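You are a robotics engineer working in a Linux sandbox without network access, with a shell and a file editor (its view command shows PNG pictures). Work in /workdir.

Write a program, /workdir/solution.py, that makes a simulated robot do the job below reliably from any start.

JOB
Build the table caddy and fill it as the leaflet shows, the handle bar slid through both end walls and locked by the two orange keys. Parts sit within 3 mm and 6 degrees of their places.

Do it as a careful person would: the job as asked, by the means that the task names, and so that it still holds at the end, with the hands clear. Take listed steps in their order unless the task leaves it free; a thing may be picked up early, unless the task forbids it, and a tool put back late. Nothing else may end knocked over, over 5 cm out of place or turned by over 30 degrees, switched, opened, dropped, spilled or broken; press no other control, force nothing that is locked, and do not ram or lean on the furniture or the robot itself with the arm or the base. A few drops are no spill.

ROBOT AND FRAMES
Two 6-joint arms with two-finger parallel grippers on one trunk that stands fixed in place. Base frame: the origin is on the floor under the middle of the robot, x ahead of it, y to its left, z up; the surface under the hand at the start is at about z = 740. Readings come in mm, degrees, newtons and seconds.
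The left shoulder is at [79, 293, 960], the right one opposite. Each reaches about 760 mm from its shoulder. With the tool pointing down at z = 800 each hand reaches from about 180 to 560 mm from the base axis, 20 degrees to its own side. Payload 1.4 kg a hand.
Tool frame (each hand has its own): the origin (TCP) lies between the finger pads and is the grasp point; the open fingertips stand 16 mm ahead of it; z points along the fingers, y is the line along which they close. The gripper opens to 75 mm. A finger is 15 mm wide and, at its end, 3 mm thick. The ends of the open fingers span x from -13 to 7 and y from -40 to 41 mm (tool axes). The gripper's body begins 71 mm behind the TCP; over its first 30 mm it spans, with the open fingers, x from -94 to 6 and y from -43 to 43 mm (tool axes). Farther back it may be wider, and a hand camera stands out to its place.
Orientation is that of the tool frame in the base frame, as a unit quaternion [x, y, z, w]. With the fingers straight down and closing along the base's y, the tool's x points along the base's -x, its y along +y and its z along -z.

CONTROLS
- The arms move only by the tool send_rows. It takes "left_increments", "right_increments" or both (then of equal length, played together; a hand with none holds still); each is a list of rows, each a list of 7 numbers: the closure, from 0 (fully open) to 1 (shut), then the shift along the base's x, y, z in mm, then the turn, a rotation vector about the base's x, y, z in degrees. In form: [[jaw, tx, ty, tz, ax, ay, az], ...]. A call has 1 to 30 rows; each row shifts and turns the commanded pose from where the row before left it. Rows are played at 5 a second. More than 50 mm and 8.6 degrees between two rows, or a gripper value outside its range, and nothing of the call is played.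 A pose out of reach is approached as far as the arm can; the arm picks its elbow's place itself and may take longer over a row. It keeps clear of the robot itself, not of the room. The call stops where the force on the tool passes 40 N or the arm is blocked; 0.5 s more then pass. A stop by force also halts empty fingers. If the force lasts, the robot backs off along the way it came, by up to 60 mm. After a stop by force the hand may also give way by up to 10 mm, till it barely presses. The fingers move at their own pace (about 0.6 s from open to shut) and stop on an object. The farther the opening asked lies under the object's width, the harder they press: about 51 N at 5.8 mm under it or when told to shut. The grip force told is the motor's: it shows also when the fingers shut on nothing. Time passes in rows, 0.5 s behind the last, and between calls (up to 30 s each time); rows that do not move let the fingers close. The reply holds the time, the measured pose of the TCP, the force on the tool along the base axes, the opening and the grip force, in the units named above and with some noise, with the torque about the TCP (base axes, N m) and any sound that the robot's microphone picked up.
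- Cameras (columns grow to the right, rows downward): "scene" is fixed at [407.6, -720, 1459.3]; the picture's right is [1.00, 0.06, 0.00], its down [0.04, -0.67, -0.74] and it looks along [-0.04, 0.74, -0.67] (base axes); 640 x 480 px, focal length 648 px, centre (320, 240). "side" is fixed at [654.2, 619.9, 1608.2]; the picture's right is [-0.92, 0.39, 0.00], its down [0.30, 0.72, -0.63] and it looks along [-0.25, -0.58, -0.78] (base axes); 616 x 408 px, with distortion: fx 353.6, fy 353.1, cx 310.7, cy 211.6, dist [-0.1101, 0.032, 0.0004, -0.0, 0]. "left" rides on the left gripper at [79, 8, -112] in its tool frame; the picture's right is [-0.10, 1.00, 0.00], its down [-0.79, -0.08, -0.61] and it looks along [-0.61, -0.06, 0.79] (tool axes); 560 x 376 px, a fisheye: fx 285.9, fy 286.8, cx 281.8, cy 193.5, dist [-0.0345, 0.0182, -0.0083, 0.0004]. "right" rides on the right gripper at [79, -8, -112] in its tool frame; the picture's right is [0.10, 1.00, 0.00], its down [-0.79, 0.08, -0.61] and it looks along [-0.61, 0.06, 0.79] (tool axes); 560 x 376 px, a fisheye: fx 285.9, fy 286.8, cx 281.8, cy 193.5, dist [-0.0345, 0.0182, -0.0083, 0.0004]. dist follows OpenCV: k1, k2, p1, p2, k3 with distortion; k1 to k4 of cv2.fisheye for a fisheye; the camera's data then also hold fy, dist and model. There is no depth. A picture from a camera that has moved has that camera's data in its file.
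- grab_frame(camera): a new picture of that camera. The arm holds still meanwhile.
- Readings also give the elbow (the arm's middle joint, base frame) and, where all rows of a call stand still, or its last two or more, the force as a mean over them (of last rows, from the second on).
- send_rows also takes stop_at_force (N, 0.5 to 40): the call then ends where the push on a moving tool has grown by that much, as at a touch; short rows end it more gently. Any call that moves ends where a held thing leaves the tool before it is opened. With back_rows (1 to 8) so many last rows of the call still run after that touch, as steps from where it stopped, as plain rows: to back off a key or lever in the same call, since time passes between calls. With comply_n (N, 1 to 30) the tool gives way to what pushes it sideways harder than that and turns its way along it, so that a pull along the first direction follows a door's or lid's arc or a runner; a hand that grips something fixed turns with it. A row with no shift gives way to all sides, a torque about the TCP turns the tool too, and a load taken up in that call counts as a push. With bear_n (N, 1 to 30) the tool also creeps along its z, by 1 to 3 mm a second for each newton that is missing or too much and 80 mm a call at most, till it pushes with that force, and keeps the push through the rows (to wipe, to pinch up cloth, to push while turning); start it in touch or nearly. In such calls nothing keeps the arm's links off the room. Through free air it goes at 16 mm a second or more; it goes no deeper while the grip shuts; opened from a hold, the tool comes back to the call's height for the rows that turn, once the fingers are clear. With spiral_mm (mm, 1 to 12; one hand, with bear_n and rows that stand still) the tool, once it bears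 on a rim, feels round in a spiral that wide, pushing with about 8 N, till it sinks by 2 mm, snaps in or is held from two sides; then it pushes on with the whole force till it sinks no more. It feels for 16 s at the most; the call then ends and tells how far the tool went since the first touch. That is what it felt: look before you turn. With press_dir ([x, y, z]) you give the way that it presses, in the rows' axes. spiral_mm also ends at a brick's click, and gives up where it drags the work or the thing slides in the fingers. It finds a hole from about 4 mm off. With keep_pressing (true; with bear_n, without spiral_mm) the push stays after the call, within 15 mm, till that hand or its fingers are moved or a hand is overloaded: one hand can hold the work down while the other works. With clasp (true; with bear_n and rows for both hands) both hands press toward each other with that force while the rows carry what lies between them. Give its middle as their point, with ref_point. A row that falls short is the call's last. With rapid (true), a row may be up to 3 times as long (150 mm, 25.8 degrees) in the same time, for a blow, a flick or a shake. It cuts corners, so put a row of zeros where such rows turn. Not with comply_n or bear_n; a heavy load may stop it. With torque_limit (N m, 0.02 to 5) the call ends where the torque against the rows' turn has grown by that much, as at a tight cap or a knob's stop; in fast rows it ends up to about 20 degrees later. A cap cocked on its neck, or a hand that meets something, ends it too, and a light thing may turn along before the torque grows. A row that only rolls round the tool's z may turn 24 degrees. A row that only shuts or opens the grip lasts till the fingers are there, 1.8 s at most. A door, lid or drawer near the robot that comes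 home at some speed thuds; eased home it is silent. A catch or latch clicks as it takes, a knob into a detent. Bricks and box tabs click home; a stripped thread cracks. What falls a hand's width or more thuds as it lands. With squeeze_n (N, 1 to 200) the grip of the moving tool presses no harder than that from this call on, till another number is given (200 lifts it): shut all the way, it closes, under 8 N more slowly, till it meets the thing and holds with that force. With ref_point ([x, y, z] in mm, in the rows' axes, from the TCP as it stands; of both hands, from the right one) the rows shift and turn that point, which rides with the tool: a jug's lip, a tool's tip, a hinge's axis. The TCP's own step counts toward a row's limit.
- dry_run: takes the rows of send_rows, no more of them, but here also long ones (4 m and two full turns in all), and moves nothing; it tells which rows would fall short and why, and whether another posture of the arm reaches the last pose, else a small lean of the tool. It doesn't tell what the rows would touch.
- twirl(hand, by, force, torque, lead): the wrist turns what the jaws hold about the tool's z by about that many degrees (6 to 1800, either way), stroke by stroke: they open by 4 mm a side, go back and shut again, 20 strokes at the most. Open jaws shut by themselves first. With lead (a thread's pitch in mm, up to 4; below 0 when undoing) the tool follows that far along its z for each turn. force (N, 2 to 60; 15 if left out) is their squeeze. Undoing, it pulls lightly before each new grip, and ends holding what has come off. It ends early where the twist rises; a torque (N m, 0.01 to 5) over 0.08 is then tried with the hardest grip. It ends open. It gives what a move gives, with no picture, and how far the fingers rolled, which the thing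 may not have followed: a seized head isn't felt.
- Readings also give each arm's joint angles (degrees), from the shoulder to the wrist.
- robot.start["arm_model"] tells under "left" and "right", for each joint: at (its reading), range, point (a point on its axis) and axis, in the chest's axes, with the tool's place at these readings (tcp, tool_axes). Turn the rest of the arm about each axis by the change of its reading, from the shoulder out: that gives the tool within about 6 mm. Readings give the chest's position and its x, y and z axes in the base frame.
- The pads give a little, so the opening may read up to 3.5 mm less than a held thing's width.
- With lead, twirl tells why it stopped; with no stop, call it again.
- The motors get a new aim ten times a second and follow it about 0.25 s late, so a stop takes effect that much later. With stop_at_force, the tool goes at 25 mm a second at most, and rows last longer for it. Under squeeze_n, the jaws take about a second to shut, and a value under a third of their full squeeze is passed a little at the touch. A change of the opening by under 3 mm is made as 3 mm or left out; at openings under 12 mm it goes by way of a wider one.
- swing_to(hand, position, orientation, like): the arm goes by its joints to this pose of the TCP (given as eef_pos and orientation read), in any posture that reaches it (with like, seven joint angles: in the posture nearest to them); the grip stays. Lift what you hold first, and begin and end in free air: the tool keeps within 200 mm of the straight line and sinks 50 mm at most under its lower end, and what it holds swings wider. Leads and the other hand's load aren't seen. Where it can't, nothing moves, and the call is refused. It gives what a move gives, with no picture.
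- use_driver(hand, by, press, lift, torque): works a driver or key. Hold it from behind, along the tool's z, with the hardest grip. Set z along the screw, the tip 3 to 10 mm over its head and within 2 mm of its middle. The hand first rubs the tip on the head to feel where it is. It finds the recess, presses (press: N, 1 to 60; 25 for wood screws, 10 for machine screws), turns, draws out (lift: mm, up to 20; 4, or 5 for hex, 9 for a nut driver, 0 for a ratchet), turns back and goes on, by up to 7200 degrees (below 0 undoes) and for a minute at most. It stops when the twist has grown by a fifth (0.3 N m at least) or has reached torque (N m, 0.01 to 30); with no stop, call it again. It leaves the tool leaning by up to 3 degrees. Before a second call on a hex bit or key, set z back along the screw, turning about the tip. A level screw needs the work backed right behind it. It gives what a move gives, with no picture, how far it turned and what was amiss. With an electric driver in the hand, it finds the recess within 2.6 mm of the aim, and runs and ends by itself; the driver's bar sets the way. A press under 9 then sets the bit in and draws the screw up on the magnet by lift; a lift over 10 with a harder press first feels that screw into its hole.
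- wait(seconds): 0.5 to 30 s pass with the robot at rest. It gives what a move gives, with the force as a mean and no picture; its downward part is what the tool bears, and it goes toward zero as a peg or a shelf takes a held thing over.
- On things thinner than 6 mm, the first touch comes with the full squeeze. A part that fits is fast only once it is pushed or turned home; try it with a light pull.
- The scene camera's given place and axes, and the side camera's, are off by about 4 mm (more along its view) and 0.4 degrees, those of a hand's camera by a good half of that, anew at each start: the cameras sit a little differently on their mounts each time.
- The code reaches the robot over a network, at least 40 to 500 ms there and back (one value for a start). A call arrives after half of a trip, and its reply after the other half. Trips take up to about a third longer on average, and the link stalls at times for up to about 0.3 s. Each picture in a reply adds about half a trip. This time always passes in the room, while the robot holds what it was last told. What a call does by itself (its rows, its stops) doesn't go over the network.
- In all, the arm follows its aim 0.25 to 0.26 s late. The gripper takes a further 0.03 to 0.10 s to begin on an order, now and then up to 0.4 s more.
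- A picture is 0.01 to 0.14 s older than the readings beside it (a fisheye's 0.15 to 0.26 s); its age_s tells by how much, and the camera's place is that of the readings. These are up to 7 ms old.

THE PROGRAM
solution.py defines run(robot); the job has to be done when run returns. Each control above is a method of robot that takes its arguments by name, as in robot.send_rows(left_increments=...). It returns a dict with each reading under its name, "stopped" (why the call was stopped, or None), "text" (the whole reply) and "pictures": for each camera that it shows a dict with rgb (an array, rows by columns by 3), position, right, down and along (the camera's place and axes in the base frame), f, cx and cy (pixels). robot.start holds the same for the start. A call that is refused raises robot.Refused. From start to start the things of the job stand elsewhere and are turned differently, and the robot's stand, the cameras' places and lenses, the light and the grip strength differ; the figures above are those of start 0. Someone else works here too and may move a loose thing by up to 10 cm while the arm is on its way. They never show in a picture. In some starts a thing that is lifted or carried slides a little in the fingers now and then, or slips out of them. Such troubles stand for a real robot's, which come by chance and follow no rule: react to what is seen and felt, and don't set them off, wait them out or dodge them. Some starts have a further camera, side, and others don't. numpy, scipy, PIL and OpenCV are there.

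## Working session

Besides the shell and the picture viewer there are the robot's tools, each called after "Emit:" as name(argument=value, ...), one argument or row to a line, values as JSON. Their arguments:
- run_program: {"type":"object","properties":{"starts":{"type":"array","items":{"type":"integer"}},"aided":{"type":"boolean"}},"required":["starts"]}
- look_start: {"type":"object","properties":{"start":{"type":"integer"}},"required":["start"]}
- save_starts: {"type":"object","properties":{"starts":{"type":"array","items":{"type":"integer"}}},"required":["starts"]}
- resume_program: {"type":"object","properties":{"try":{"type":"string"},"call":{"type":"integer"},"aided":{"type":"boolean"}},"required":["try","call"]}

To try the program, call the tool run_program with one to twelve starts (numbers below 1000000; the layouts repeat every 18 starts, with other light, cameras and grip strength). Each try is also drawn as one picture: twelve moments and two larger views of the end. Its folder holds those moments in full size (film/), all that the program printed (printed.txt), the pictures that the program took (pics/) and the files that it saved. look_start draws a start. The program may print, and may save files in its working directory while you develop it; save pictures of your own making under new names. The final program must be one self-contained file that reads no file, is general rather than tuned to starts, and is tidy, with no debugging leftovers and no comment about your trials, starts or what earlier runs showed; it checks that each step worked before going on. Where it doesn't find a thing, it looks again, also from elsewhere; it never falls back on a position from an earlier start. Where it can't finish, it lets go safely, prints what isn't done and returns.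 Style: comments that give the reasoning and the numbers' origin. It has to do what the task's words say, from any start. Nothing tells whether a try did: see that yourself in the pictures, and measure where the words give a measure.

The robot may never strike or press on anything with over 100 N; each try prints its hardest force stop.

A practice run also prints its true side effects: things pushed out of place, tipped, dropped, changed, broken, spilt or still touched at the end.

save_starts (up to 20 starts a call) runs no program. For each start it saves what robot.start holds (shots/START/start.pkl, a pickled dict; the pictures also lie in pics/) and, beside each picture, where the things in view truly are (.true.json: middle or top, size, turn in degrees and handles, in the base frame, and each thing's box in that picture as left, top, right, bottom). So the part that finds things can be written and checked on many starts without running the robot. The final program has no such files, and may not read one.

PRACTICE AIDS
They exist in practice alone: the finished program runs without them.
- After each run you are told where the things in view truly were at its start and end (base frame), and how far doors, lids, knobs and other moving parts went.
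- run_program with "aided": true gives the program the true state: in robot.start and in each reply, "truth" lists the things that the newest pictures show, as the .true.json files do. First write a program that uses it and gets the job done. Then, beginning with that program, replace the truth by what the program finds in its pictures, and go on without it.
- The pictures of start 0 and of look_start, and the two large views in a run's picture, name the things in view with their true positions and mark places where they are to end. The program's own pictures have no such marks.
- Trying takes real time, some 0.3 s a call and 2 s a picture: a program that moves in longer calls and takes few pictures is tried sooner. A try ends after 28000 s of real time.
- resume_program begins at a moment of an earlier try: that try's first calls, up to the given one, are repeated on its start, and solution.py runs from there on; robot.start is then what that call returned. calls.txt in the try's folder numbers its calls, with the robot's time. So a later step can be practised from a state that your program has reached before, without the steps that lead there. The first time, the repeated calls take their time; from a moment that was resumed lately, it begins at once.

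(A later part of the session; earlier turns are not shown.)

```bash
cd /workdir; cat dev/s00_math.py dev/s10_shapes.py
```

```text
import numpy as np
import cv2
from scipy.spatial import ConvexHull
from scipy.spatial.transform import Rotation

# ---------------------------------------------------------------- poses (4 x 4, mm; angles in degrees)

X, Y, Z = np.eye(3)
DOWN = np.diag([-1.0, 1.0, -1.0])   # the tool's axes with the fingers straight down


def turn(vector):
    """Rotation matrix of a rotation vector in radians."""
    angle = np.sqrt(vector[0] ** 2 + vector[1] ** 2 + vector[2] ** 2)
    if angle < 1e-12:
        return np.eye(3)
    x, y, z = vector[0] / angle, vector[1] / angle, vector[2] / angle
    k = np.array([[0, -z, y], [z, 0, -x], [-y, x, 0]])
    return np.eye(3) + np.sin(angle) * k + (1 - np.cos(angle)) * (k @ k)


def rot(axis, degrees):
    return turn(np.radians(degrees) * np.asarray(axis, float))


def rotvec(r):
    """Rotation vector (radians) of a rotation matrix."""
    v = np.array([r[2, 1] - r[1, 2], r[0, 2] - r[2, 0], r[1, 0] - r[0, 1]]) / 2
    sine, cosine = np.sqrt(v @ v), (r[0, 0] + r[1, 1] + r[2, 2] - 1) / 2
    if cosine < -0.99:
        return Rotation.from_matrix(r).as_rotvec()
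    return v if sine < 1e-9 else v * np.arctan2(sine, cosine) / sine


def pose(place=(0, 0, 0), r=None):
    t = np.eye(4)
    t[:3, 3] = place
    if r is not None:
        t[:3, :3] = r
    return t


def level(x, y, z, yaw=0.0):
    return pose((x, y, z), rot(Z, yaw))


def inv(t):
    return pose(-t[:3, :3].T @ t[:3, 3], t[:3, :3].T)


def put(t, points):
    return np.asarray(points, float) @ t[:3, :3].T + t[:3, 3]


def put_all(places, points):
    """The same points put at each of many poses."""
    return np.einsum("nij,bj->nbi", places[:, :3, :3], points) + places[:, None, :3, 3]


def shifted(t, by):
    return pose(t[:3, 3] + by, t[:3, :3])


def yaw_of(t):
    return np.degrees(np.arctan2(t[1, 0], t[0, 0]))


def wrap(degrees, period=360.0):
    return (degrees + period / 2) % period - period / 2


def unit(v):
    return v / (np.linalg.norm(v, axis=-1, keepdims=True) + 1e-12)


def gap(a, b):
    """Shift (mm) and rotation vector (degrees) that lead from pose a to pose b."""
    return b[:3, 3] - a[:3, 3], np.degrees(rotvec(b[:3, :3] @ a[:3, :3].T))


def blend(a, b, share):
    shift, spin = gap(a, b)
    return pose(a[:3, 3] + share * shift, turn(np.radians(share * spin)) @ a[:3, :3])


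def nudge(six):
    """The pose that shifts by six[:3] (mm) and turns by six[3:] (degrees)."""
    return pose(six[:3], turn(np.radians(six[3:])))


def nudges(sixes):
    places = np.tile(np.eye(4), (len(sixes), 1, 1))
    places[:, :3, :3], places[:, :3, 3] = Rotation.from_rotvec(sixes[:, 3:], degrees=True).as_matrix(), sixes[:, :3]
    return places


def twists(t):
    """Columns: how space moves (shift at the origin, turn) for each of nudge's six numbers at pose t."""
    r, g = t[:3, :3], np.zeros((6, 6))
    g[:3, :3] = r
    g[3:, 3:] = np.radians(r)
    g[:3, 3:] = np.cross(t[:3, 3], g[3:, 3:].T).T
    return g
from s00_math import *

# ---------------------------------------------------------------- the parts' shapes

# Paints. CUT: the dark laser-cut edges; HIDDEN: the robot itself.
NOTHING, GREEN, WOOD, ORANGE, GREY, CUT, RED, YELLOW, BLACK, WHITE, HIDDEN = range(11)


class Shape:
    """What all shapes share: their convex hull, to keep clear of. Axes: the frame they are drawn in."""
    axes, marks = np.eye(4), None

    def wrap_up(self, corners):
        self.corners = np.array(corners, float)
        self.box = np.array([self.corners.min(0), self.corners.max(0)])
        self.faces = np.unique(ConvexHull(self.corners).equations.round(6), axis=0)
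        self.slants = self.faces[np.abs(self.faces[:, :3]).max(1) < 0.999]

    def distance(self, points):
        """A close lower bound on each point's distance from the hull; negative inside."""
        beyond = np.maximum(self.box[0] - points, points - self.box[1])
        far = np.linalg.norm(np.maximum(beyond, 0), axis=1) + np.minimum(beyond.max(1), 0)
        return np.maximum(far, (points @ self.slants[:, :3].T + self.slants[:, 3]).max(1, initial=-np.inf))

    def crossings(self, eye, rays):
        """Which rays pass through the box, and where they enter and leave it along each axis."""
        ends = (self.box[:, None] - eye) / np.where(np.abs(rays) < 1e-9, 1e-9, rays)
        enter, leave = ends.min(0), ends.max(0)
        near = np.flatnonzero((enter.max(1) < leave.min(1)) & (leave.min(1) > 0))
        return near, enter[near], leave[near]


class Plate(Shape):
    """An outline with holes, cut from a sheet that spans low..high along its normal."""

    def __init__(self, loops, low, high, paint, upright=False, bare_below=-1e9, step=3.0):
        self.low, self.high, self.paint, self.bare_below = low, high, paint, bare_below
        self.axes = pose(r=np.c_[X, Z, -Y] if upright else np.eye(3))
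        self.loops = []
        for i, loop in enumerate(loops):   # material lies to the left of each side
            loop = np.array(loop, float)
            area = np.sum(loop[:, 0] * np.roll(loop[:, 1], -1) - loop[:, 1] * np.roll(loop[:, 0], -1))
            self.loops.append(loop if (area > 0) == (i == 0) else loop[::-1])
        self.start = np.vstack(self.loops)
        self.side = np.vstack([np.roll(loop, -1, 0) - loop for loop in self.loops])
        self.wrap_up([(*corner, height) for corner in self.loops[0] for height in (low, high)])
        self.mask = np.zeros(np.int32((self.box[1, 1::-1] - self.box[0, 1::-1]) * 8 + 2), np.uint8)
        cv2.fillPoly(self.mask, [np.int32(np.round((loop - self.box[0, :2]) * 128)) for loop in self.loops], 1, shift=4)
        self.marks = self._edge_marks(step)

    def _edge_marks(self, step):
        """Points along all edges: place, direction, the two faces' normals, the first face's paint."""
        marks = []
        for index, (start, side) in enumerate(zip(self.start, self.side)):
            length = np.linalg.norm(side)
            if length < 4:
                continue
            count = max(2, int(length / step))
            along = np.r_[side / length, 0]
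            for share in (1 + (length - 2) * (np.arange(count) + 0.5) / count) / length:
                a, b = start + share * side
                paint = WOOD if b < self.bare_below else self.paint
                for height, sign in ((self.low, -1), (self.high, 1)):
                    marks.append([a, b, height, *along, 0, 0, sign, along[1], -along[0], 0, paint, index])
        outward = unit(np.c_[self.side[:, 1], -self.side[:, 0]])[:len(self.loops[0])]
        for corner, after, before in zip(self.loops[0], outward, np.roll(outward, 1, 0)):
            if before[0] * after[1] - before[1] * after[0] > 0.05:
                for share in (0.35, 0.65):
                    height = self.low + share * (self.high - self.low)
                    marks.append([*corner, height, 0, 0, 1, *before, 0, *after, 0, CUT, -1])
        return np.array(marks)

    def cast(self, eye, rays):
        """Distance and paint at which each ray (in the plate's axes) meets the plate."""
        far, paint = np.full(len(rays), np.inf), np.zeros(len(rays), int)
        near, enter, leave = self.crossings(eye, rays)
        if len(near) == 0:
            return far, paint
        d, enter, leave = rays[near, :2], enter[:, 2], leave[:, 2]
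        spot = eye[:2] + enter[:, None] * d
        cell = np.int32(np.clip(np.round((spot - self.box[0, :2]) * 8), -1, np.array(self.mask.shape[::-1]) - 1))
        on_face = (self.mask[cell[:, 1], cell[:, 0]] > 0) & (cell.min(1) >= 0) & (enter > 0)
        far[near[on_face]] = enter[on_face]
        paint[near[on_face]] = np.where(spot[on_face, 1] < self.bare_below, WOOD, self.paint)
        near, d, enter, leave = near[~on_face], d[~on_face], enter[~on_face], leave[~on_face]
        offset = self.start - eye[:2]
        det = np.outer(d[:, 0], self.side[:, 1]) - np.outer(d[:, 1], self.side[:, 0])
        det[det == 0] = 1e-12
        t = (offset[:, 0] * self.side[:, 1] - offset[:, 1] * self.side[:, 0]) / det
        share = (np.outer(d[:, 1], offset[:, 0]) - np.outer(d[:, 0], offset[:, 1])) / det
        hit = (share >= 0) & (share <= 1) & (t > np.maximum(enter, 0)[:, None]) & (t < leave[:, None])
        far[near] = np.where(hit, t, np.inf).min(1, initial=np.inf)
        paint[near] = np.where(np.isfinite(far[near]), CUT, NOTHING)
        return far, paint


class Lump(Shape):
    """A convex solid."""

    def __init__(self, corners, paint=HIDDEN):
        self.paint = paint
        self.wrap_up(corners)

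    def cast(self, eye, rays):
        far = np.full(len(rays), np.inf)
        near = self.crossings(eye, rays)[0]
        slope = rays[near] @ self.faces[:, :3].T
        t = -(self.faces[:, :3] @ eye + self.faces[:, 3]) / np.where(slope == 0, 1e-12, slope)
        enter, leave = np.where(slope < 0, t, -np.inf).max(1), np.where(slope < 0, np.inf, t).min(1)
        far[near] = np.where((enter < leave) & (enter > 0), enter, np.inf)
        return far, np.where(np.isfinite(far), self.paint, NOTHING)

    def outline_marks(self, step=3.0):
        """Points along all edges, in Plate's form; they show where one of the edge's two faces is turned away."""
        hull, marks = ConvexHull(self.corners), []
        for i, others in enumerate(hull.neighbors):
            for j in others[others > i]:
                if hull.equations[i, :3] @ hull.equations[j, :3] < 0.9999:
                    a, b = self.corners[np.intersect1d(hull.simplices[i], hull.simplices[j])]
                    count = max(1, round(np.linalg.norm(b - a) / step))
                    marks += [[*(a + (b - a) * (k + 0.5) / count), *unit(b - a), *hull.equations[i, :3], *hull.equations[j, :3],
                               self.paint, -1] for k in range(count)]
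        return np.array(marks)


class Bottle(Shape):
    """A stack of convex round pieces, each given by (radius, height) pairs. The second is the cap."""

    def __init__(self, profiles, paint):
        self.profiles, self.paint = profiles, paint
        ring = np.radians(np.arange(0, 360, 15))
        self.pieces = [Lump([(r * np.cos(a), r * np.sin(a), z) for r, z in profile for a in ring], paint) for profile in profiles]
        self.marks = np.vstack([piece.outline_marks(4.0) for piece in self.pieces])
        self.wrap_up(np.vstack([piece.corners for piece in self.pieces]))

    def cast(self, eye, rays):
        far = np.min([piece.cast(eye, rays)[0] for piece in self.pieces], 0)
        return far, np.where(np.isfinite(far), self.paint, NOTHING)

    def distance(self, points):
        radius, height = np.hypot(points[:, 0], points[:, 1]), points[:, 2]
        beyond = np.array([[radius - max(r for r, _ in profile), np.maximum(profile[0][1] - height, height - profile[-1][1])]
                           for profile in self.profiles])
        return (np.linalg.norm(np.maximum(beyond, 0), axis=1) + np.minimum(beyond.max(1), 0)).min(0)


class Balls(Shape):
    """An arm, as far as it hides things."""

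    def __init__(self, centres, radii):
        self.centres, self.radii = centres, radii

    def cast(self, eye, rays):
        along = rays @ (self.centres - eye).T
        inside = self.radii ** 2 - np.sum((self.centres - eye) ** 2, 1) + along ** 2
        enter = along - np.sqrt(np.maximum(inside, 0))
        far = np.where((inside > 0) & (enter > 0), enter, np.inf).min(1)
        return far, np.where(np.isfinite(far), HIDDEN, NOTHING)


def oblong(x, y, width, height):
    return [(x + i * width / 2, y + j * height / 2) for i, j in ((-1, -1), (1, -1), (1, 1), (-1, 1))]


def rounded(width, height, radius):
    arcs = [(np.array(corner), np.radians(180 + 90 * i + np.array([0, 22.5, 45, 67.5, 90])))
            for i, corner in enumerate(oblong(0, 0, width - 2 * radius, height - 2 * radius))]
    return np.vstack([corner + radius * np.c_[np.cos(a), np.sin(a)] for corner, a in arcs])


def notches(mouth, root):
    """The three chamfered notches along an edge, from -x to +x."""
    half, lead = SLOT / 2, np.sign(root - mouth) * 2.5
    shape = [(-half - 1.5, mouth), (-half, mouth + lead), (-half, root), (half, root), (half, mouth + lead), (half + 1.5, mouth)]
    return [(x + dx, z) for x in (-PITCH, 0, PITCH) for dx, z in shape]


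def diamonds(x, z, spread, size):
    return [[(x + i * spread + k * size, z + j * spread + m * size) for k, m in ((1, 0), (0, 1), (-1, 0), (0, -1))]
            for i, j in ((1, 0), (0, 1), (-1, 0), (0, -1))]


def mirrored(half):
    return half + [(-x, z) for x, z in half[::-1]]


# Sizes in mm, measured from close pictures of the parts. Walls have x along them, z up and their
# origin in the middle of the edge that stands on the base.
PITCH, SLOT = 56.0, 6.4       # between the walls; width of a notch for the 6 mm sheet
BAR_Z, KEY_X = 125.3, 62.8    # the bar's slot over the base; the keys' holes from the bar's middle
TABS = [(x + dx, z) for x in (-28, 28) for dx, z in ((-10, 0), (-10, -7), (-9, -9), (9, -9), (10, -7), (10, 0))]
TABBED = [(-70, 0)] + TABS + [(70, 0), (70, 48)] + notches(48, 23.7)[::-1] + [(-70, 48)]
SIDE_WALL = Plate([TABBED] + diamonds(-28, 24, 7, 4.3) + diamonds(28, 24, 7, 4.3), -3, 3, GREEN, True, -0.01)
DIVIDER = Plate([TABBED], -3, 3, WOOD, True)
CROSS = Plate([[(-70, 0)] + notches(0, 24.3) + [(70, 0), (70, 48), (-70, 48)]], -3, 3, WOOD, True)
END_WALL = Plate([notches(0, 24.3) + mirrored([(70, 0), (70, 56), (20, 133), (12, 138)]), oblong(0, BAR_Z, 16.6, 6.6)]
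                 + diamonds(0, 82, 8.5, 5.3), -3, 3, GREEN, True)
BAR = Plate([mirrored([(86, -8), (89, -7), (89, 7), (86, 8)]), oblong(-KEY_X, 0, 6.6, 7.6), oblong(KEY_X, 0, 6.6, 7.6)],
            -3, 3, WOOD)
KEY = Plate([mirrored([(2.5, -17), (3.5, -15), (3.5, 0), (7, 0), (10, 12), (10, 26), (6, 30)])], -3, 3, ORANGE, True, -0.01, 2)
BASE = Plate([rounded(150, 150, 8)] + [oblong(x, y, 20.4, 6.3) for x in (-28, 28) for y in (-PITCH, 0, PITCH)], -12, 0, WOOD)
LEFT_RACK = Plate([rounded(160, 125, 6)], -18, 0, GREY, step=5)
RIGHT_RACK = Plate([rounded(170, 125, 6)], -18, 0, GREY, step=5)
KEY_BLOCK = Plate([rounded(50, 90, 6)], -24, 0, GREY)
CRADLE = Lump([(x, y, z) for x in (-54, 54) for y in (-19, 19) for z in (-18, -6)])   # under the bar
SHAKER = [[(19, 0), (21, 2.5), (21, 60), (16, 66)], [(17, 66), (17, 75.5), (12, 79.5), (5, 81)]]
SQUEEZER = [[(19, 0), (21, 2.5), (21, 68), (14, 76)], [(15, 76), (15, 84.5), (4, 86)], [(4, 86), (1.5, 102)]]

# The gripper in tool axes. Each finger is a wedge with a gusset toward -x; y counts from its pad.
FINGER = np.array([(8, -1, 17), (8, 4, 17), (-14, -1, 17), (-14, 4, 17), (8, 0, -71), (8, 25, -60), (8, 25, -71),
                   (-92, 0, -71), (-92, 0, -62), (-92, 9, -71)], float)
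FINGERS = [Lump(FINGER * (1, side, 1)) for side in (1, -1)]
PALM = Lump([(x, y, z) for x in (-94, 8) for y in (-44, 44) for z in (-64, -105)])
WRIST = Lump([(x, y, z) for x in (-78, -10) for y in (-34, 34) for z in (-105, -210)])
TIP = np.array([(5.5, 0, 15.5), (-5, 0, 15.5), (5.5, 3.1, 15.5), (-5, 3.1, 15.5), (-18.9, 0, 0), (-28, 0, -14), (7, 0, -14), (7, 7.1, -14)])


def fingertip(side):
    """The exact end of a finger. Its own camera sees it, which tells how that camera sits."""
    tip = Lump(TIP * (1, side, 1), BLACK)
    tip.marks = tip.outline_marks(1.5)
    tip.marks = tip.marks[tip.marks[:, 2] > -12]
    return tip


def hand_bodies(tool, opening):
    return [(PALM, tool), (WRIST, tool)] + [(finger, tool @ pose((0, side * opening / 2, 0))) for finger, side in zip(FINGERS, (1, -1))]


# The same as balls (x, y, z, radius), to plan moves with.
FINGER_BALLS = np.array([(3.5, 1.5, 13.5, 2), (3.5, 2, 7, 3), (3, 3, -1, 4), (3, 3, -8, 4), (2, 4, -16, 6), (0, 7, -30, 9), (-2, 12, -50, 13),
                         (-3.5, 2, 6, 3), (-7, 3, -3, 4), (-11, 3, -15, 5), (-17, 4, -30, 6), (-28, 4, -48, 8),
                         # closely spaced along the gusset's edge, which may come down on a wall's top
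                         (-3.5, 1.5, 13.5, 2), (-8, 1.5, 9.5, 2.5), (-12, 1.5, 5, 2.5), (-16, 1.5, 0.5, 2.5), (-19.5, 1.5, -4.5, 2.5),
                         (-22.5, 1.5, -9.5, 2.5), (-25.5, 1.5, -15, 3), (-29, 2, -21, 4), (-34, 2, -28, 5), (-41, 2, -36, 5),
                         (-49, 3, -45, 6), (-59, 3, -53, 6), (-70, 4, -61, 8), (-86, 4, -65, 8)])
BODY_BALLS = np.array([(x, y, -84, 18) for x in (-82, -57, -32, -6) for y in (-32, 0, 32)]
                      + [(-44, 0, -120, 37), (88, 0, -120, 22), (55, 0, -126, 13), (20, 0, -132, 13)], float)


def hand_balls(opening):
    finger = FINGER_BALLS + (0, opening / 2, 0, 0)
    return np.vstack([finger, finger * (1, -1, 1, 1), BODY_BALLS])


def skin(shape, step=16.0):
    """Small balls all over a carried part."""
    if isinstance(shape, Bottle):
        return np.array([(x, y, z, 10) for x, y in oblong(0, 0, 16, 16) for z in (9, 28, 47, 64)])
    loop = shape.loops[0][ConvexHull(shape.loops[0]).vertices]
    rim = np.vstack([np.linspace(a, b, int(np.ceil(np.linalg.norm(b - a) / step)), endpoint=False)
                     for a, b in zip(loop, np.roll(loop, -1, 0))])
    rim = np.vstack([rim, (rim[::2] + rim.mean(0)) / 2])
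    half = (shape.high - shape.low) / 2
    rim = rim - half * unit(rim - rim.mean(0))
    return np.c_[put(shape.axes, np.c_[rim, np.full(len(rim), shape.low + half)]), np.full(len(rim), half)]
```

```bash
cd /workdir; cat dev/s20_view.py dev/s25_find.py
```

```text
from s10_shapes import *

# ---------------------------------------------------------------- pictures and edges

TABLE = 740.0
# Which blend of red, green and blue falls across an edge: greenness, yellowness, brightness. The first
# two are nil for both the cut edges and the table, so a thin strip of cut edge doesn't mislead them.
SIGNS = np.float32([(-1, 1, 0), (1, 0, -1), (1 / 3, 1 / 3, 1 / 3)])


def soft(value, none, full):
    return np.clip((value - none) / (full - none), 0, 1)


class View:
    """One picture with its lens, and how well each pixel matches each paint."""

    def __init__(self, picture):
        self.told = pose(picture["position"], Rotation.from_matrix(
            np.c_[picture["right"], picture["down"], picture["along"]]).as_matrix())
        self.pose = self.told
        self.focal = np.array([picture["f"], picture.get("fy", picture["f"])], float)
        self.centre = np.array([picture["cx"], picture["cy"]], float)
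        self.dist = np.r_[picture.get("dist", []), np.zeros(5)][:5]
        self.fisheye = picture.get("model") == "fisheye"
        self.raw = np.asarray(picture["rgb"])[..., :3].astype(np.float32)
        self.size = np.array(self.raw.shape[1::-1])
        self.fitted, self.shown = [], {}
        self.judge_colours()

    def pixels(self, points):
        p = (np.asarray(points, float) - self.pose[:3, 3]) @ self.pose[:3, :3]
        k = self.dist
        if self.fisheye:
            radius = np.hypot(p[..., 0], p[..., 1]) + 1e-9
            angle = np.arctan2(radius, p[..., 2])
            a2 = np.minimum(angle, 1.3) ** 2
            flat = p[..., :2] * (angle * (1 + a2 * (k[0] + a2 * (k[1] + a2 * (k[2] + a2 * k[3])))) / radius)[..., None]
        else:
            flat = p[..., :2] / np.maximum(p[..., 2:], 1e-3)
            r2 = np.minimum(np.sum(flat ** 2, -1, keepdims=True), 1.5)
            flat = flat * (1 + r2 * (k[0] + r2 * (k[1] + r2 * k[4])))
        return flat * self.focal + self.centre

    def rays(self, pixels):
        flat = (np.asarray(pixels, float) - self.centre) / self.focal
        seen = np.linalg.norm(flat, axis=-1, keepdims=True) + 1e-9
        a, k = seen, self.dist
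        for _ in range(5):
            a2 = a * a
            a = seen / (1 + a2 * (k[0] + a2 * (k[1] + a2 * ((k[2] + a2 * k[3]) if self.fisheye else k[4]))))
        angle = a if self.fisheye else np.arctan(a)
        return np.concatenate([flat / seen * np.sin(angle), np.cos(angle)], -1) @ self.pose[:3, :3].T

    def inside(self, pixels, margin=4):
        # a fisheye's picture ends in a circle of about 300 px
        return (np.all((pixels > margin) & (pixels < self.size - 1 - margin), -1)
                & (np.linalg.norm(pixels - self.centre, axis=-1) < (290 if self.fisheye else 1e4)))

    def table_colour(self):
        """The brightest and bluest third of what lies where the table should be: wood and floor are yellower."""
        spots = self.pixels(np.stack(np.meshgrid(np.arange(290, 640, 5.0), np.arange(-450, 450, 5.0), TABLE), -1).reshape(-1, 3))
        spots = np.int32(spots[self.inside(spots)])
        colours = (self.raw[spots[:, 1], spots[:, 0]] if len(spots) > 100 else self.raw[::4, ::4].reshape(-1, 3)) + 1
        pale = colours.min(1)
        return np.median(colours[pale >= np.percentile(pale, 70)], 0)

    def judge_colours(self):
        self.image = self.raw / np.float32(self.table_colour())
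        red, green, blue = cv2.split(cv2.GaussianBlur(self.image, (0, 0), 0.6) + 0.02)
        self.warm, self.cool, self.bright = warm, cool, bright = np.log(red / green), np.log(blue / green), green
        neutral = soft(np.abs(warm), 0.25, 0.15) * soft(np.abs(cool), 0.25, 0.15)
        self.match = np.zeros((HIDDEN + 1,) + green.shape, np.float32)
        self.match[GREEN] = soft(warm, -0.1, -0.3)
        self.match[WOOD] = soft(cool, -0.2, -0.35) * soft(warm, -0.05, 0.05) * soft(warm, 0.5, 0.35) * soft(bright, 0.1, 0.18)
        self.match[ORANGE] = soft(cool, -0.3, -0.5) * soft(warm, 0.3, 0.45) * soft(bright, 0.06, 0.12)
        self.match[GREY] = neutral * soft(bright, 0.12, 0.2) * soft(bright, 0.75, 0.6)
        self.match[CUT] = soft(bright, 0.36, 0.24) * soft(warm, -0.2, -0.05)
        self.match[RED] = soft(warm, 0.5, 0.8) * soft(cool, -0.45, -0.3)
        self.match[YELLOW] = soft(cool, -0.6, -0.9) * soft(warm, 0.55, 0.4) * soft(warm, -0.1, 0.0)
        self.match[BLACK] = neutral * soft(bright, 0.55, 0.42)
        self.match[WHITE] = neutral * soft(bright, 0.3, 0.45)

    def prepare_search(self, robot):
        """Mark what the robot's bodies leave in sight, and how clearly each pixel lies on an edge, and of which direction."""
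        clear = np.isinf(self.render(robot)[0]) & self.inside(np.stack(np.meshgrid(*map(np.arange, self.size)), -1), 0)
        self.clear = cv2.erode(np.uint8(clear), np.ones((9, 9)))[None]
        smooth = cv2.GaussianBlur(self.image, (0, 0), 1.0)
        dx, dy = (cv2.Sobel(smooth, cv2.CV_32F, *order) / 8 for order in ((1, 0), (0, 1)))
        power = np.mean(dx * dx + dy * dy, 2)
        power += 6 * np.percentile(power[self.clear[0] > 0], 25) + 0.002 ** 2   # an edge has to stand out of the grain
        self.grain = np.array([cv2.GaussianBlur(np.mean(part, 2) / power, (0, 0), 0.8) for part in (dx * dx - dy * dy, 2 * dx * dy)])

    def sees(self, pixels):
        return self.lookup(self.clear, 0, pixels) * self.inside(pixels, 1)

    def edge_evidence(self, points, along):
        """From -1 to 1: whether an edge runs through each point in that direction; and whether the point is in sight."""
        at = self.pixels(points)
        u, v = np.moveaxis(unit(self.pixels(points + along) - at), -1, 0)
        return self.lookup(self.grain, 0, at) * (v * v - u * u) - self.lookup(self.grain, 1, at) * 2 * u * v, self.sees(at)

    def lookup(self, maps, which, pixels):
        cell = np.int32(np.clip(pixels + 0.5, 0, self.size - 1))
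        return maps[which, cell[..., 1], cell[..., 0]]

    def cast(self, bodies, rays):
        """Distance and paint of the nearest body along each ray."""
        far, paint = np.full(len(rays), np.inf), np.zeros(len(rays), int)
        for shape, place in bodies:
            back = inv(place @ shape.axes)
            distance, colour = shape.cast(put(back, self.pose[:3, 3]), rays @ back[:3, :3].T)
            nearer = distance < far
            far[nearer], paint[nearer] = distance[nearer], colour[nearer]
        return far, paint

    def render(self, bodies):
        """The same for the whole picture, in blocks of 4 px."""
        grid = np.stack(np.meshgrid(*(np.arange(1.5, size + 1.5, 4) for size in self.size)), -1)
        return [np.kron(part.reshape(grid.shape[:2]), np.ones((4, 4)))[:self.size[1], :self.size[0]]
                for part in self.cast(bodies, self.rays(grid.reshape(-1, 2)))]

    def edges(self, bodies, count=None):
        """The edge points of the first `count` bodies that should show: body, place, direction, paint, sign."""
        eye, found = self.pose[:3, 3], [np.zeros((0, 11))]
        for index, (shape, place) in enumerate(bodies[:count]):
            if shape.marks is None:
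                continue
            frame, marks = place @ shape.axes, shape.marks
            sight = unit(put(inv(frame), eye) - marks[:, :3])
            face, flank = np.sum(sight * marks[:, 6:9], 1), np.sum(sight * marks[:, 9:12], 1)
            outline = marks[:, 13] < 0
            shown = np.where(outline, face * flank < 0, (face > 0) | (flank > 0))
            paint = np.where(outline | (face > 0), marks[:, 12], CUT)
            # a step from the edge onto the face that shows
            inward = -np.where((face > 0)[:, None], marks[:, 9:12], marks[:, 6:9])
            found.append(np.c_[np.full(len(marks), index), put(frame, marks[:, :3]), marks[:, 3:6] @ frame[:3, :3].T,
                               inward @ frame[:3, :3].T, paint][shown])
        found = np.vstack(found)
        found = found[self.inside(self.pixels(found[:, 1:4]))]
        points = found[:, 1:4]
        at = self.pixels(points)
        along = self.pixels(points + found[:, 4:7]) - at
        normal = unit(np.c_[along[:, 1], -along[:, 0]])
        normal *= -np.sign(np.sum(normal * (self.pixels(points + 0.1 * found[:, 7:10]) - at), 1))[:, None]
        probes = at + np.array([-0.4, -1.8, 0.6, 1.8])[:, None, None] * normal
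        far, paints = (a.reshape(4, -1) for a in self.cast(bodies, self.rays(probes.reshape(-1, 2))))
        paint, distance = found[:, 10].astype(int), np.linalg.norm(points - eye, axis=1)
        clear = ((np.abs(far[0] - distance) < np.where(paint > CUT, 12, 6)) & (paints[0] == paint) & (paints[1] == paint)
                 & (far[2] > distance - 3) & (np.linalg.norm(along, axis=1) > 0.25)
                 & np.all((paints[2:] != paint) & (paints[2:] != HIDDEN), 0))
        sign = np.select([paint == GREEN, (paint == WOOD) | (paint == ORANGE), paint > CUT], [0, 1, -1], 2)
        sense = np.where((paint == CUT) | ((paint == GREY) & (paints[3] == NOTHING)), -1.0, 1.0)
        clear &= (sign < 2) | ((paints[2] == paints[3]) & (np.isin(paints[3], (NOTHING, CUT)) | ((paints[3] == WOOD) & (paint == CUT))))
        return dict(body=found[clear, 0].astype(int), point=points[clear], at=at[clear], normal=normal[clear],
                    paint=paint[clear], sign=sign[clear], sense=sense[clear])

    def across(self, image, at, normal, steps):
        """Colours along a line across each edge; three lines side by side, against the grain of the picture."""
        line = np.float32(at[:, None] + steps[:, None] * normal[:, None])
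        sideways = np.float32(np.c_[normal[:, 1], -normal[:, 0]])[:, None]
        return line, sum(cv2.remap(image, line + side * sideways, None, cv2.INTER_LINEAR, borderMode=cv2.BORDER_REPLICATE)
                         for side in (-0.8, 0, 0.8)) / 3

    def seek(self, edges, reach):
        """Search across each edge, `reach` px either way: the offset found and its trust (0..1)."""
        at, normal, paint = edges["at"], edges["normal"], edges["paint"][:, None]
        steps = np.arange(-np.ceil(reach) - 2, np.ceil(reach) + 2.1, 0.5)
        line, colour = self.across(self.image, at, normal, steps)
        change = (colour[:, 2:-6] + colour[:, 3:-5] - colour[:, 5:-3] - colour[:, 6:-2]) / 2
        fall = np.where(edges["sign"][:, None] < 0, np.linalg.norm(change, axis=2) / 1.7,   # any change at a bottle's outline
                        np.sum(change * (SIGNS[edges["sign"]] * edges["sense"][:, None])[:, None], 2))
        match = self.lookup(self.match, paint, line)
        inner = np.maximum(match[:, 1:-7], match[:, :-8])
        outer = np.minimum(match[:, 7:-1], match[:, 8:]) * (paint != WHITE)
        trust = inner * (1 - 0.8 * outer) * soft(fall, 0.008, 0.04)
        trust[:, 1:-1] *= (fall[:, 1:-1] >= fall[:, :-2]) & (fall[:, 1:-1] > fall[:, 2:])
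        trust[:, [0, -1]] = 0
        steps = steps[4:-4]
        best = np.clip(np.argmax(trust * np.sqrt(np.abs(fall)) * np.exp(-(steps / reach) ** 2), 1), 1, len(steps) - 2)
        rows = np.arange(len(at))
        before, peak, after = fall[rows, best - 1], fall[rows, best], fall[rows, best + 1]
        offset = steps[best] + 0.25 * np.clip((after - before) / np.maximum(2 * peak - before - after, 1e-6), -1, 1)
        offset += self.halfway(at + offset[:, None] * normal, normal, np.isin(edges["sign"], (0, 1))) * (paint[:, 0] != WHITE)
        return offset, trust[rows, best] * self.inside(at + offset[:, None] * normal, 2)

    def halfway(self, at, normal, coloured):
        """Where the light is half the inner colour: a lens blurs linear light, which makes bright things look larger."""
        light = self.across(self.image ** 2, at, normal, np.arange(-2.5, 2.6, 0.5))[1]
        inner, outer = light[:, :2].mean(1), light[:, -2:].mean(1)
        share = np.sum(inner * outer, 1) / (np.sum(outer ** 2, 1) + 0.1 * np.sum(inner ** 2, 1) + 1e-9)
        key = inner - np.where(coloured, share, 1)[:, None] * outer
        part = np.sum((light[:, 2:-2] - outer[:, None]) * key[:, None], 2) / (np.sum((inner - outer) * key, 1)[:, None] + 1e-9)
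        return np.clip((np.clip(part, 0, 1).sum(1) - 3.5) * 0.5, -0.8, 0.8)

    def slopes(self, points):
        """How far each point moves in the picture (px) for a twist of its body: points x 2 x 6."""
        at = self.pixels(points)
        push = np.stack([self.pixels(points + 0.1 * axis) - at for axis in (X, Y, Z)], 2) / 0.1
        return np.concatenate([push, np.cross(points[:, None], push)], 2)

    def hunt(self, edges, moves, spread, rng):
        """Random search, narrowing step by step, for where most edges have their paint inside and not outside.

        moves: the points' shifts in the picture (points x 2 x causes) for one sigma of each cause; spread: their size in px."""
        pick = np.unique(np.int32(np.linspace(0, len(moves) - 1, 140)))
        at, out, paint = np.float32(edges["at"][pick]), np.float32(edges["normal"][pick]), edges["paint"][pick]
        moves = np.float32(moves[pick].reshape(-1, moves.shape[2]).T)
        # the steps shrink most along the causes that move the picture most
        power, ways = np.linalg.eigh(moves @ moves.T / len(pick))
        size = np.sqrt(np.maximum(power, 1e-9))
        tries, width = 1.3 * rng.standard_normal((int(np.clip(150 * spread, 400, 3000)), len(moves))), spread
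        while True:
            spots = at + (np.float32(tries) @ moves).reshape(len(tries), -1, 2)
            score = -0.004 * np.sum(tries ** 2, 1)
            for probe in (1.5, np.clip(width / 3, 2.5, 7)):
                score += np.mean(self.lookup(self.match, paint, spots - probe * out)
                                 * (1 - self.lookup(self.match, paint, spots + probe * out)), 1) / 2
            best = tries[np.argsort(-score)[:20]]
            if width < 1.5:
                return best[0]
            width /= 1.8
            steps = rng.standard_normal((500, len(moves))) * np.minimum(0.45 * width / size, 0.5) @ ways.T
            tries = np.vstack([best, best[np.int32(20 * rng.random(500) ** 2)] + steps])
from s20_view import *
from scipy import fft

# ---------------------------------------------------------------- searching the table

CELL = 3.5
AREA = np.stack(np.meshgrid(np.arange(170, 780, CELL), np.arange(-480, 660, CELL), indexing="ij"), -1)   # all that the arms reach


def peaks(score, count, apart):
    """Indices of the highest cells that lie at least `apart` cells from each other."""
    score, found = score.copy(), []
    for _ in range(count):
        i, j = np.unravel_index(np.argmax(score), score.shape)
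        found.append((i, j))
        score[max(i - apart, 0):i + apart + 1, max(j - apart, 0):j + apart + 1] = -np.inf
    return found


def stencil(bodies):
    """Weighted points (x, y, z, paint, weight) for a stand and the sheets in it: each has its paint on it and not around it."""
    points, floor = [], put(bodies[0][1], (0, 0, bodies[0][0].high))[2]
    for shape, place in bodies:
        upright = shape.axes[2, 2] == 0
        inner = np.pad(shape.mask[::16, ::16], 6)   # cells of 2 mm
        weights = inner / inner.sum()
        band = cv2.dilate(inner, cv2.getStructuringElement(cv2.MORPH_ELLIPSE, (11, 11))) - inner
        weights -= (0.3 if upright else 0.8) * band / band.sum()   # behind an upright sheet there may well be another
        rows, columns = np.nonzero(weights)
        spots = put(place @ shape.axes, np.c_[shape.box[0, :2] + 2 * (np.c_[columns, rows] - 6), np.full(len(rows), 0 if upright else shape.high)])
        shown = spots[:, 2] > floor - 0.1
        if upright:
            spots[:, 2] = floor + 7 + 14 * ((spots[:, 2] - floor) // 14)   # in layers
        points.append(np.c_[spots, np.full(len(spots), shape.paint), weights[rows, columns] / weights[inner > 0][shown[inner[rows, columns] > 0]].sum()][shown])
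    return np.vstack(points) / (1, 1, 1, 1, len(bodies))


def stencil_guesses(views, bodies, allowed):
    """Where on the table each picture best matches these bodies: (score, view, pose), best first."""
    points = stencil(bodies)
    layers, layer = np.unique(points[:, 2:4], axis=0, return_inverse=True)
    size, yaws = (210, 360), np.arange(-180, 180, 7.5)   # AREA with a margin, so that nothing wraps round
    evidence = fft.rfft2(np.float32([[view.sees(at) * (view.lookup(view.match, int(paint), at) - 0.3) for height, paint in layers
                                      for at in [view.pixels(np.dstack([AREA, np.full(allowed.shape, height)]))]] for view in views]), size)
    best, which = np.zeros((2, len(views)) + allowed.shape)
    for yaw in yaws:
        kernel = np.zeros((len(layers),) + size, np.float32)
        np.add.at(kernel, (layer, *np.int32(np.round(-points[:, :3] @ rot(Z, yaw)[:2].T / CELL)).T), points[:, 4])
        score = fft.irfft2(np.einsum("vlij,lij->vij", evidence, fft.rfft2(kernel)), size)[:, :allowed.shape[0], :allowed.shape[1]] * allowed
        which[score > best] = yaw
        best = np.maximum(best, score)
    return sorted([(scores[cell], view, level(*AREA[cell], 0, turns[cell])) for view, scores, turns in zip(views, best, which)
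                   for cell in peaks(scores, 3, 10) if scores[cell] > 0.15], key=lambda guess: -guess[0])


def bottle_scores(views, shape, places, hiding):
    """How much each pose looks like this bottle's: edges along its outline and its paint within, over all views."""
    (radius, low), (_, high) = shape.profiles[0][1:3]
    cap = shape.profiles[1][1]
    # (radius, height, angle from the side that faces the camera, whether the edge runs upright)
    marks = np.array([(radius, z, side * 90, 1) for z in np.linspace(10, high - 4, 6) for side in (1, -1)]
                     + [(radius, low, angle, 0) for angle in (-60, -35, -12, 12, 35, 60)]
                     + [(*cap, angle, 0) for angle in (-160, -125, -50, 0, 50, 125, 160)]
                     + [(*shape.profiles[1][0], angle, 0) for angle in (-45, 0, 45)])
    core = put_all(places, [(0, 0, 14), (0, 0, 55), (0, 0, cap[1] - 3), (11, 0, 35), (-11, 0, 35), (0, 11, 35), (0, -11, 35)])
    feet, axes, angles = places[:, None, :3, 3], places[:, None, :3, 2], np.radians(marks[:, 2:3])
    total, weight = np.zeros((2, len(places)))
    for view in views:
        toward = view.pose[:3, 3] - (feet + 40 * axes)[:, 0]
        sideways = unit(np.cross(axes, toward[:, None]))
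        outward = np.cos(angles) * np.cross(sideways, axes) + np.sin(angles) * sideways
        edge, seen = view.edge_evidence(feet + marks[:, :1] * outward + marks[:, 1:2] * axes,
                                        np.where(marks[:, 3:] > 0, axes, np.cross(axes, outward)))
        at = view.pixels(core)
        paint = np.sum(view.lookup(view.match, shape.paint, at) * view.sees(at), 1) / np.maximum(view.sees(at).sum(1), 1)
        share = seen.mean(1) * np.minimum(1, 1.5 * view.focal[0] / np.linalg.norm(toward, axis=1))
        share *= view.cast(hiding, unit(-toward))[0] > np.linalg.norm(toward, axis=1)
        total += share * paint ** 2 * (np.sum(edge * seen, 1) / np.maximum(seen.sum(1), 1) + 0.25 * (shape.paint != WHITE))
        weight += share
    return total / (weight + 0.5)


def bottle_guesses(views, shape, allowed, hiding, count):
    middles = np.dstack([AREA, np.full(allowed.shape, TABLE + 45)])
    painted = [view.lookup(view.match, shape.paint, at) * view.sees(at) for view in views for at in [view.pixels(middles)]]
    worth, scores = allowed & (np.max(painted, 0) > 0.4), np.zeros(allowed.shape)
    feet = np.c_[AREA[worth], np.full(worth.sum(), TABLE), np.zeros((worth.sum(), 3))]
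    scores[worth] = bottle_scores(views, shape, nudges(feet), hiding)
    return [(scores[cell], level(*AREA[cell], TABLE)) for cell in peaks(scores, count, 9)]


def plate_scorer(views, shape, known):
    """A score for poses of a sheet: how much of its face falls on its paint where the known bodies don't account for that."""
    rows, columns = np.nonzero(shape.mask)
    pick = np.random.default_rng(0).integers(len(rows), size=90)
    face, maps = put(shape.axes, shape.box[0] * (1, 1, 0) + np.c_[columns, rows, 0 * rows][pick] / 8), []
    for view in views:
        far, paint = view.render(known)
        fresh = cv2.erode(np.uint8(paint != shape.paint), np.ones((5, 5))) * view.clear[0]
        maps.append(np.array([fresh * (view.match[shape.paint] - 0.4), far]))

    def score(places):
        points, total = put_all(places, face), 0
        for view, gain_and_depth in zip(views, maps):
            sight = points - view.pose[:3, 3]
            gain, depth = (view.lookup(gain_and_depth, which, at) for at in [view.pixels(points)] for which in (0, 1))
            facing = np.abs(np.sum(unit(sight[:, 0]) * (places[:, :3, :3] @ shape.axes[:3, 2]), 1))
            total = total + (facing + 0.1) * np.mean(gain * (depth > np.linalg.norm(sight, axis=2) - 8), 1)
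        return total

    return score


def fallen_guesses(shape, score, near, rng):
    """Poses in which a thing may have come to rest near a point, best first: a random search, narrowed round its best finds."""
    count, middle = 60000, put(shape.axes, shape.box.mean(0))
    box = put(shape.axes, np.stack(np.meshgrid(*shape.box.T), -1).reshape(-1, 3)) - middle

    def lowest(places):
        return (places[:, 2, :3] @ box.T).min(1) + places[:, 2, 3] - TABLE

    def spun(axis, degrees):
        return nudges(np.outer(degrees, np.r_[0, 0, 0, axis]))

    # Most lie flat on the table; others lean, stand, or lie on the base, a rack or something higher.
    lying = pose(r=rot(Y, 90)) if isinstance(shape, Bottle) else inv(shape.axes)
    tilts = rng.choice([0, 0, 0, 10, 10, 45], count) * rng.normal(0, 1, count)
    places = spun(X, tilts) @ spun(Z, rng.uniform(0, 360, count)) @ lying
    places[::10] = np.eye(4)
    places = spun(Z, rng.uniform(0, 360, count)) @ places
    places[:, :2, 3] = near[:2] + rng.choice([40, 70, 110], (count, 1)) * rng.normal(0, 1, (count, 2))
    places[:, 2, 3] += rng.choice([0, 0, 0, 0, 0, 12, 18, 18, 40, 60, 90], count) - lowest(places)
    scores, seeds = np.concatenate([score(some @ pose(-middle)) for some in np.array_split(places, 30)]), []
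    for place in places[np.argsort(-scores)[:600]]:
        if len(seeds) < 12 and all(np.linalg.norm(np.concatenate(gap(place, seed))) > 30 for seed in seeds):
            seeds.append(place)
    # most shapes look much the same end for end
    seeds = np.array(seeds + [seed @ inv(lying) @ level(0, 0, 0, 180) @ lying for seed in seeds[:4]])
    for size in np.geomspace(10, 0.7, 30):
        steps = rng.normal(0, size, (len(seeds), 100, 6)) * (rng.random((len(seeds), 100, 6)) < 0.5)
        steps[:, 0] = 0
        places = np.repeat(seeds, 100, 0) @ nudges(steps.reshape(-1, 6))
        places[:, 2, 3] -= np.minimum(lowest(places) + 3, 0)
        scores = score(places @ pose(-middle)).reshape(len(seeds), -1)
        seeds = places[100 * np.arange(len(seeds)) + scores.argmax(1)]
    return [(scores[i].max(), seeds[i] @ pose(-middle)) for i in np.argsort(-scores.max(1))]


def table_front(views, before):
    """The x of the table's near edge: the line along y, at the table's height, on which all views show an edge."""
    xs = np.arange(130, before, 1.5)
    points = np.stack(np.meshgrid(xs, np.arange(-250, 400, 6.0), TABLE, indexing="ij"), -1)[:, :, 0]
    found = [view.edge_evidence(points, Y) for view in views]
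    score = sum(np.sum(edge * seen, 1) for edge, seen in found) / (sum(seen.sum(1) for _, seen in found) + 40)
    return xs[np.argmax(score)], score.max()
```

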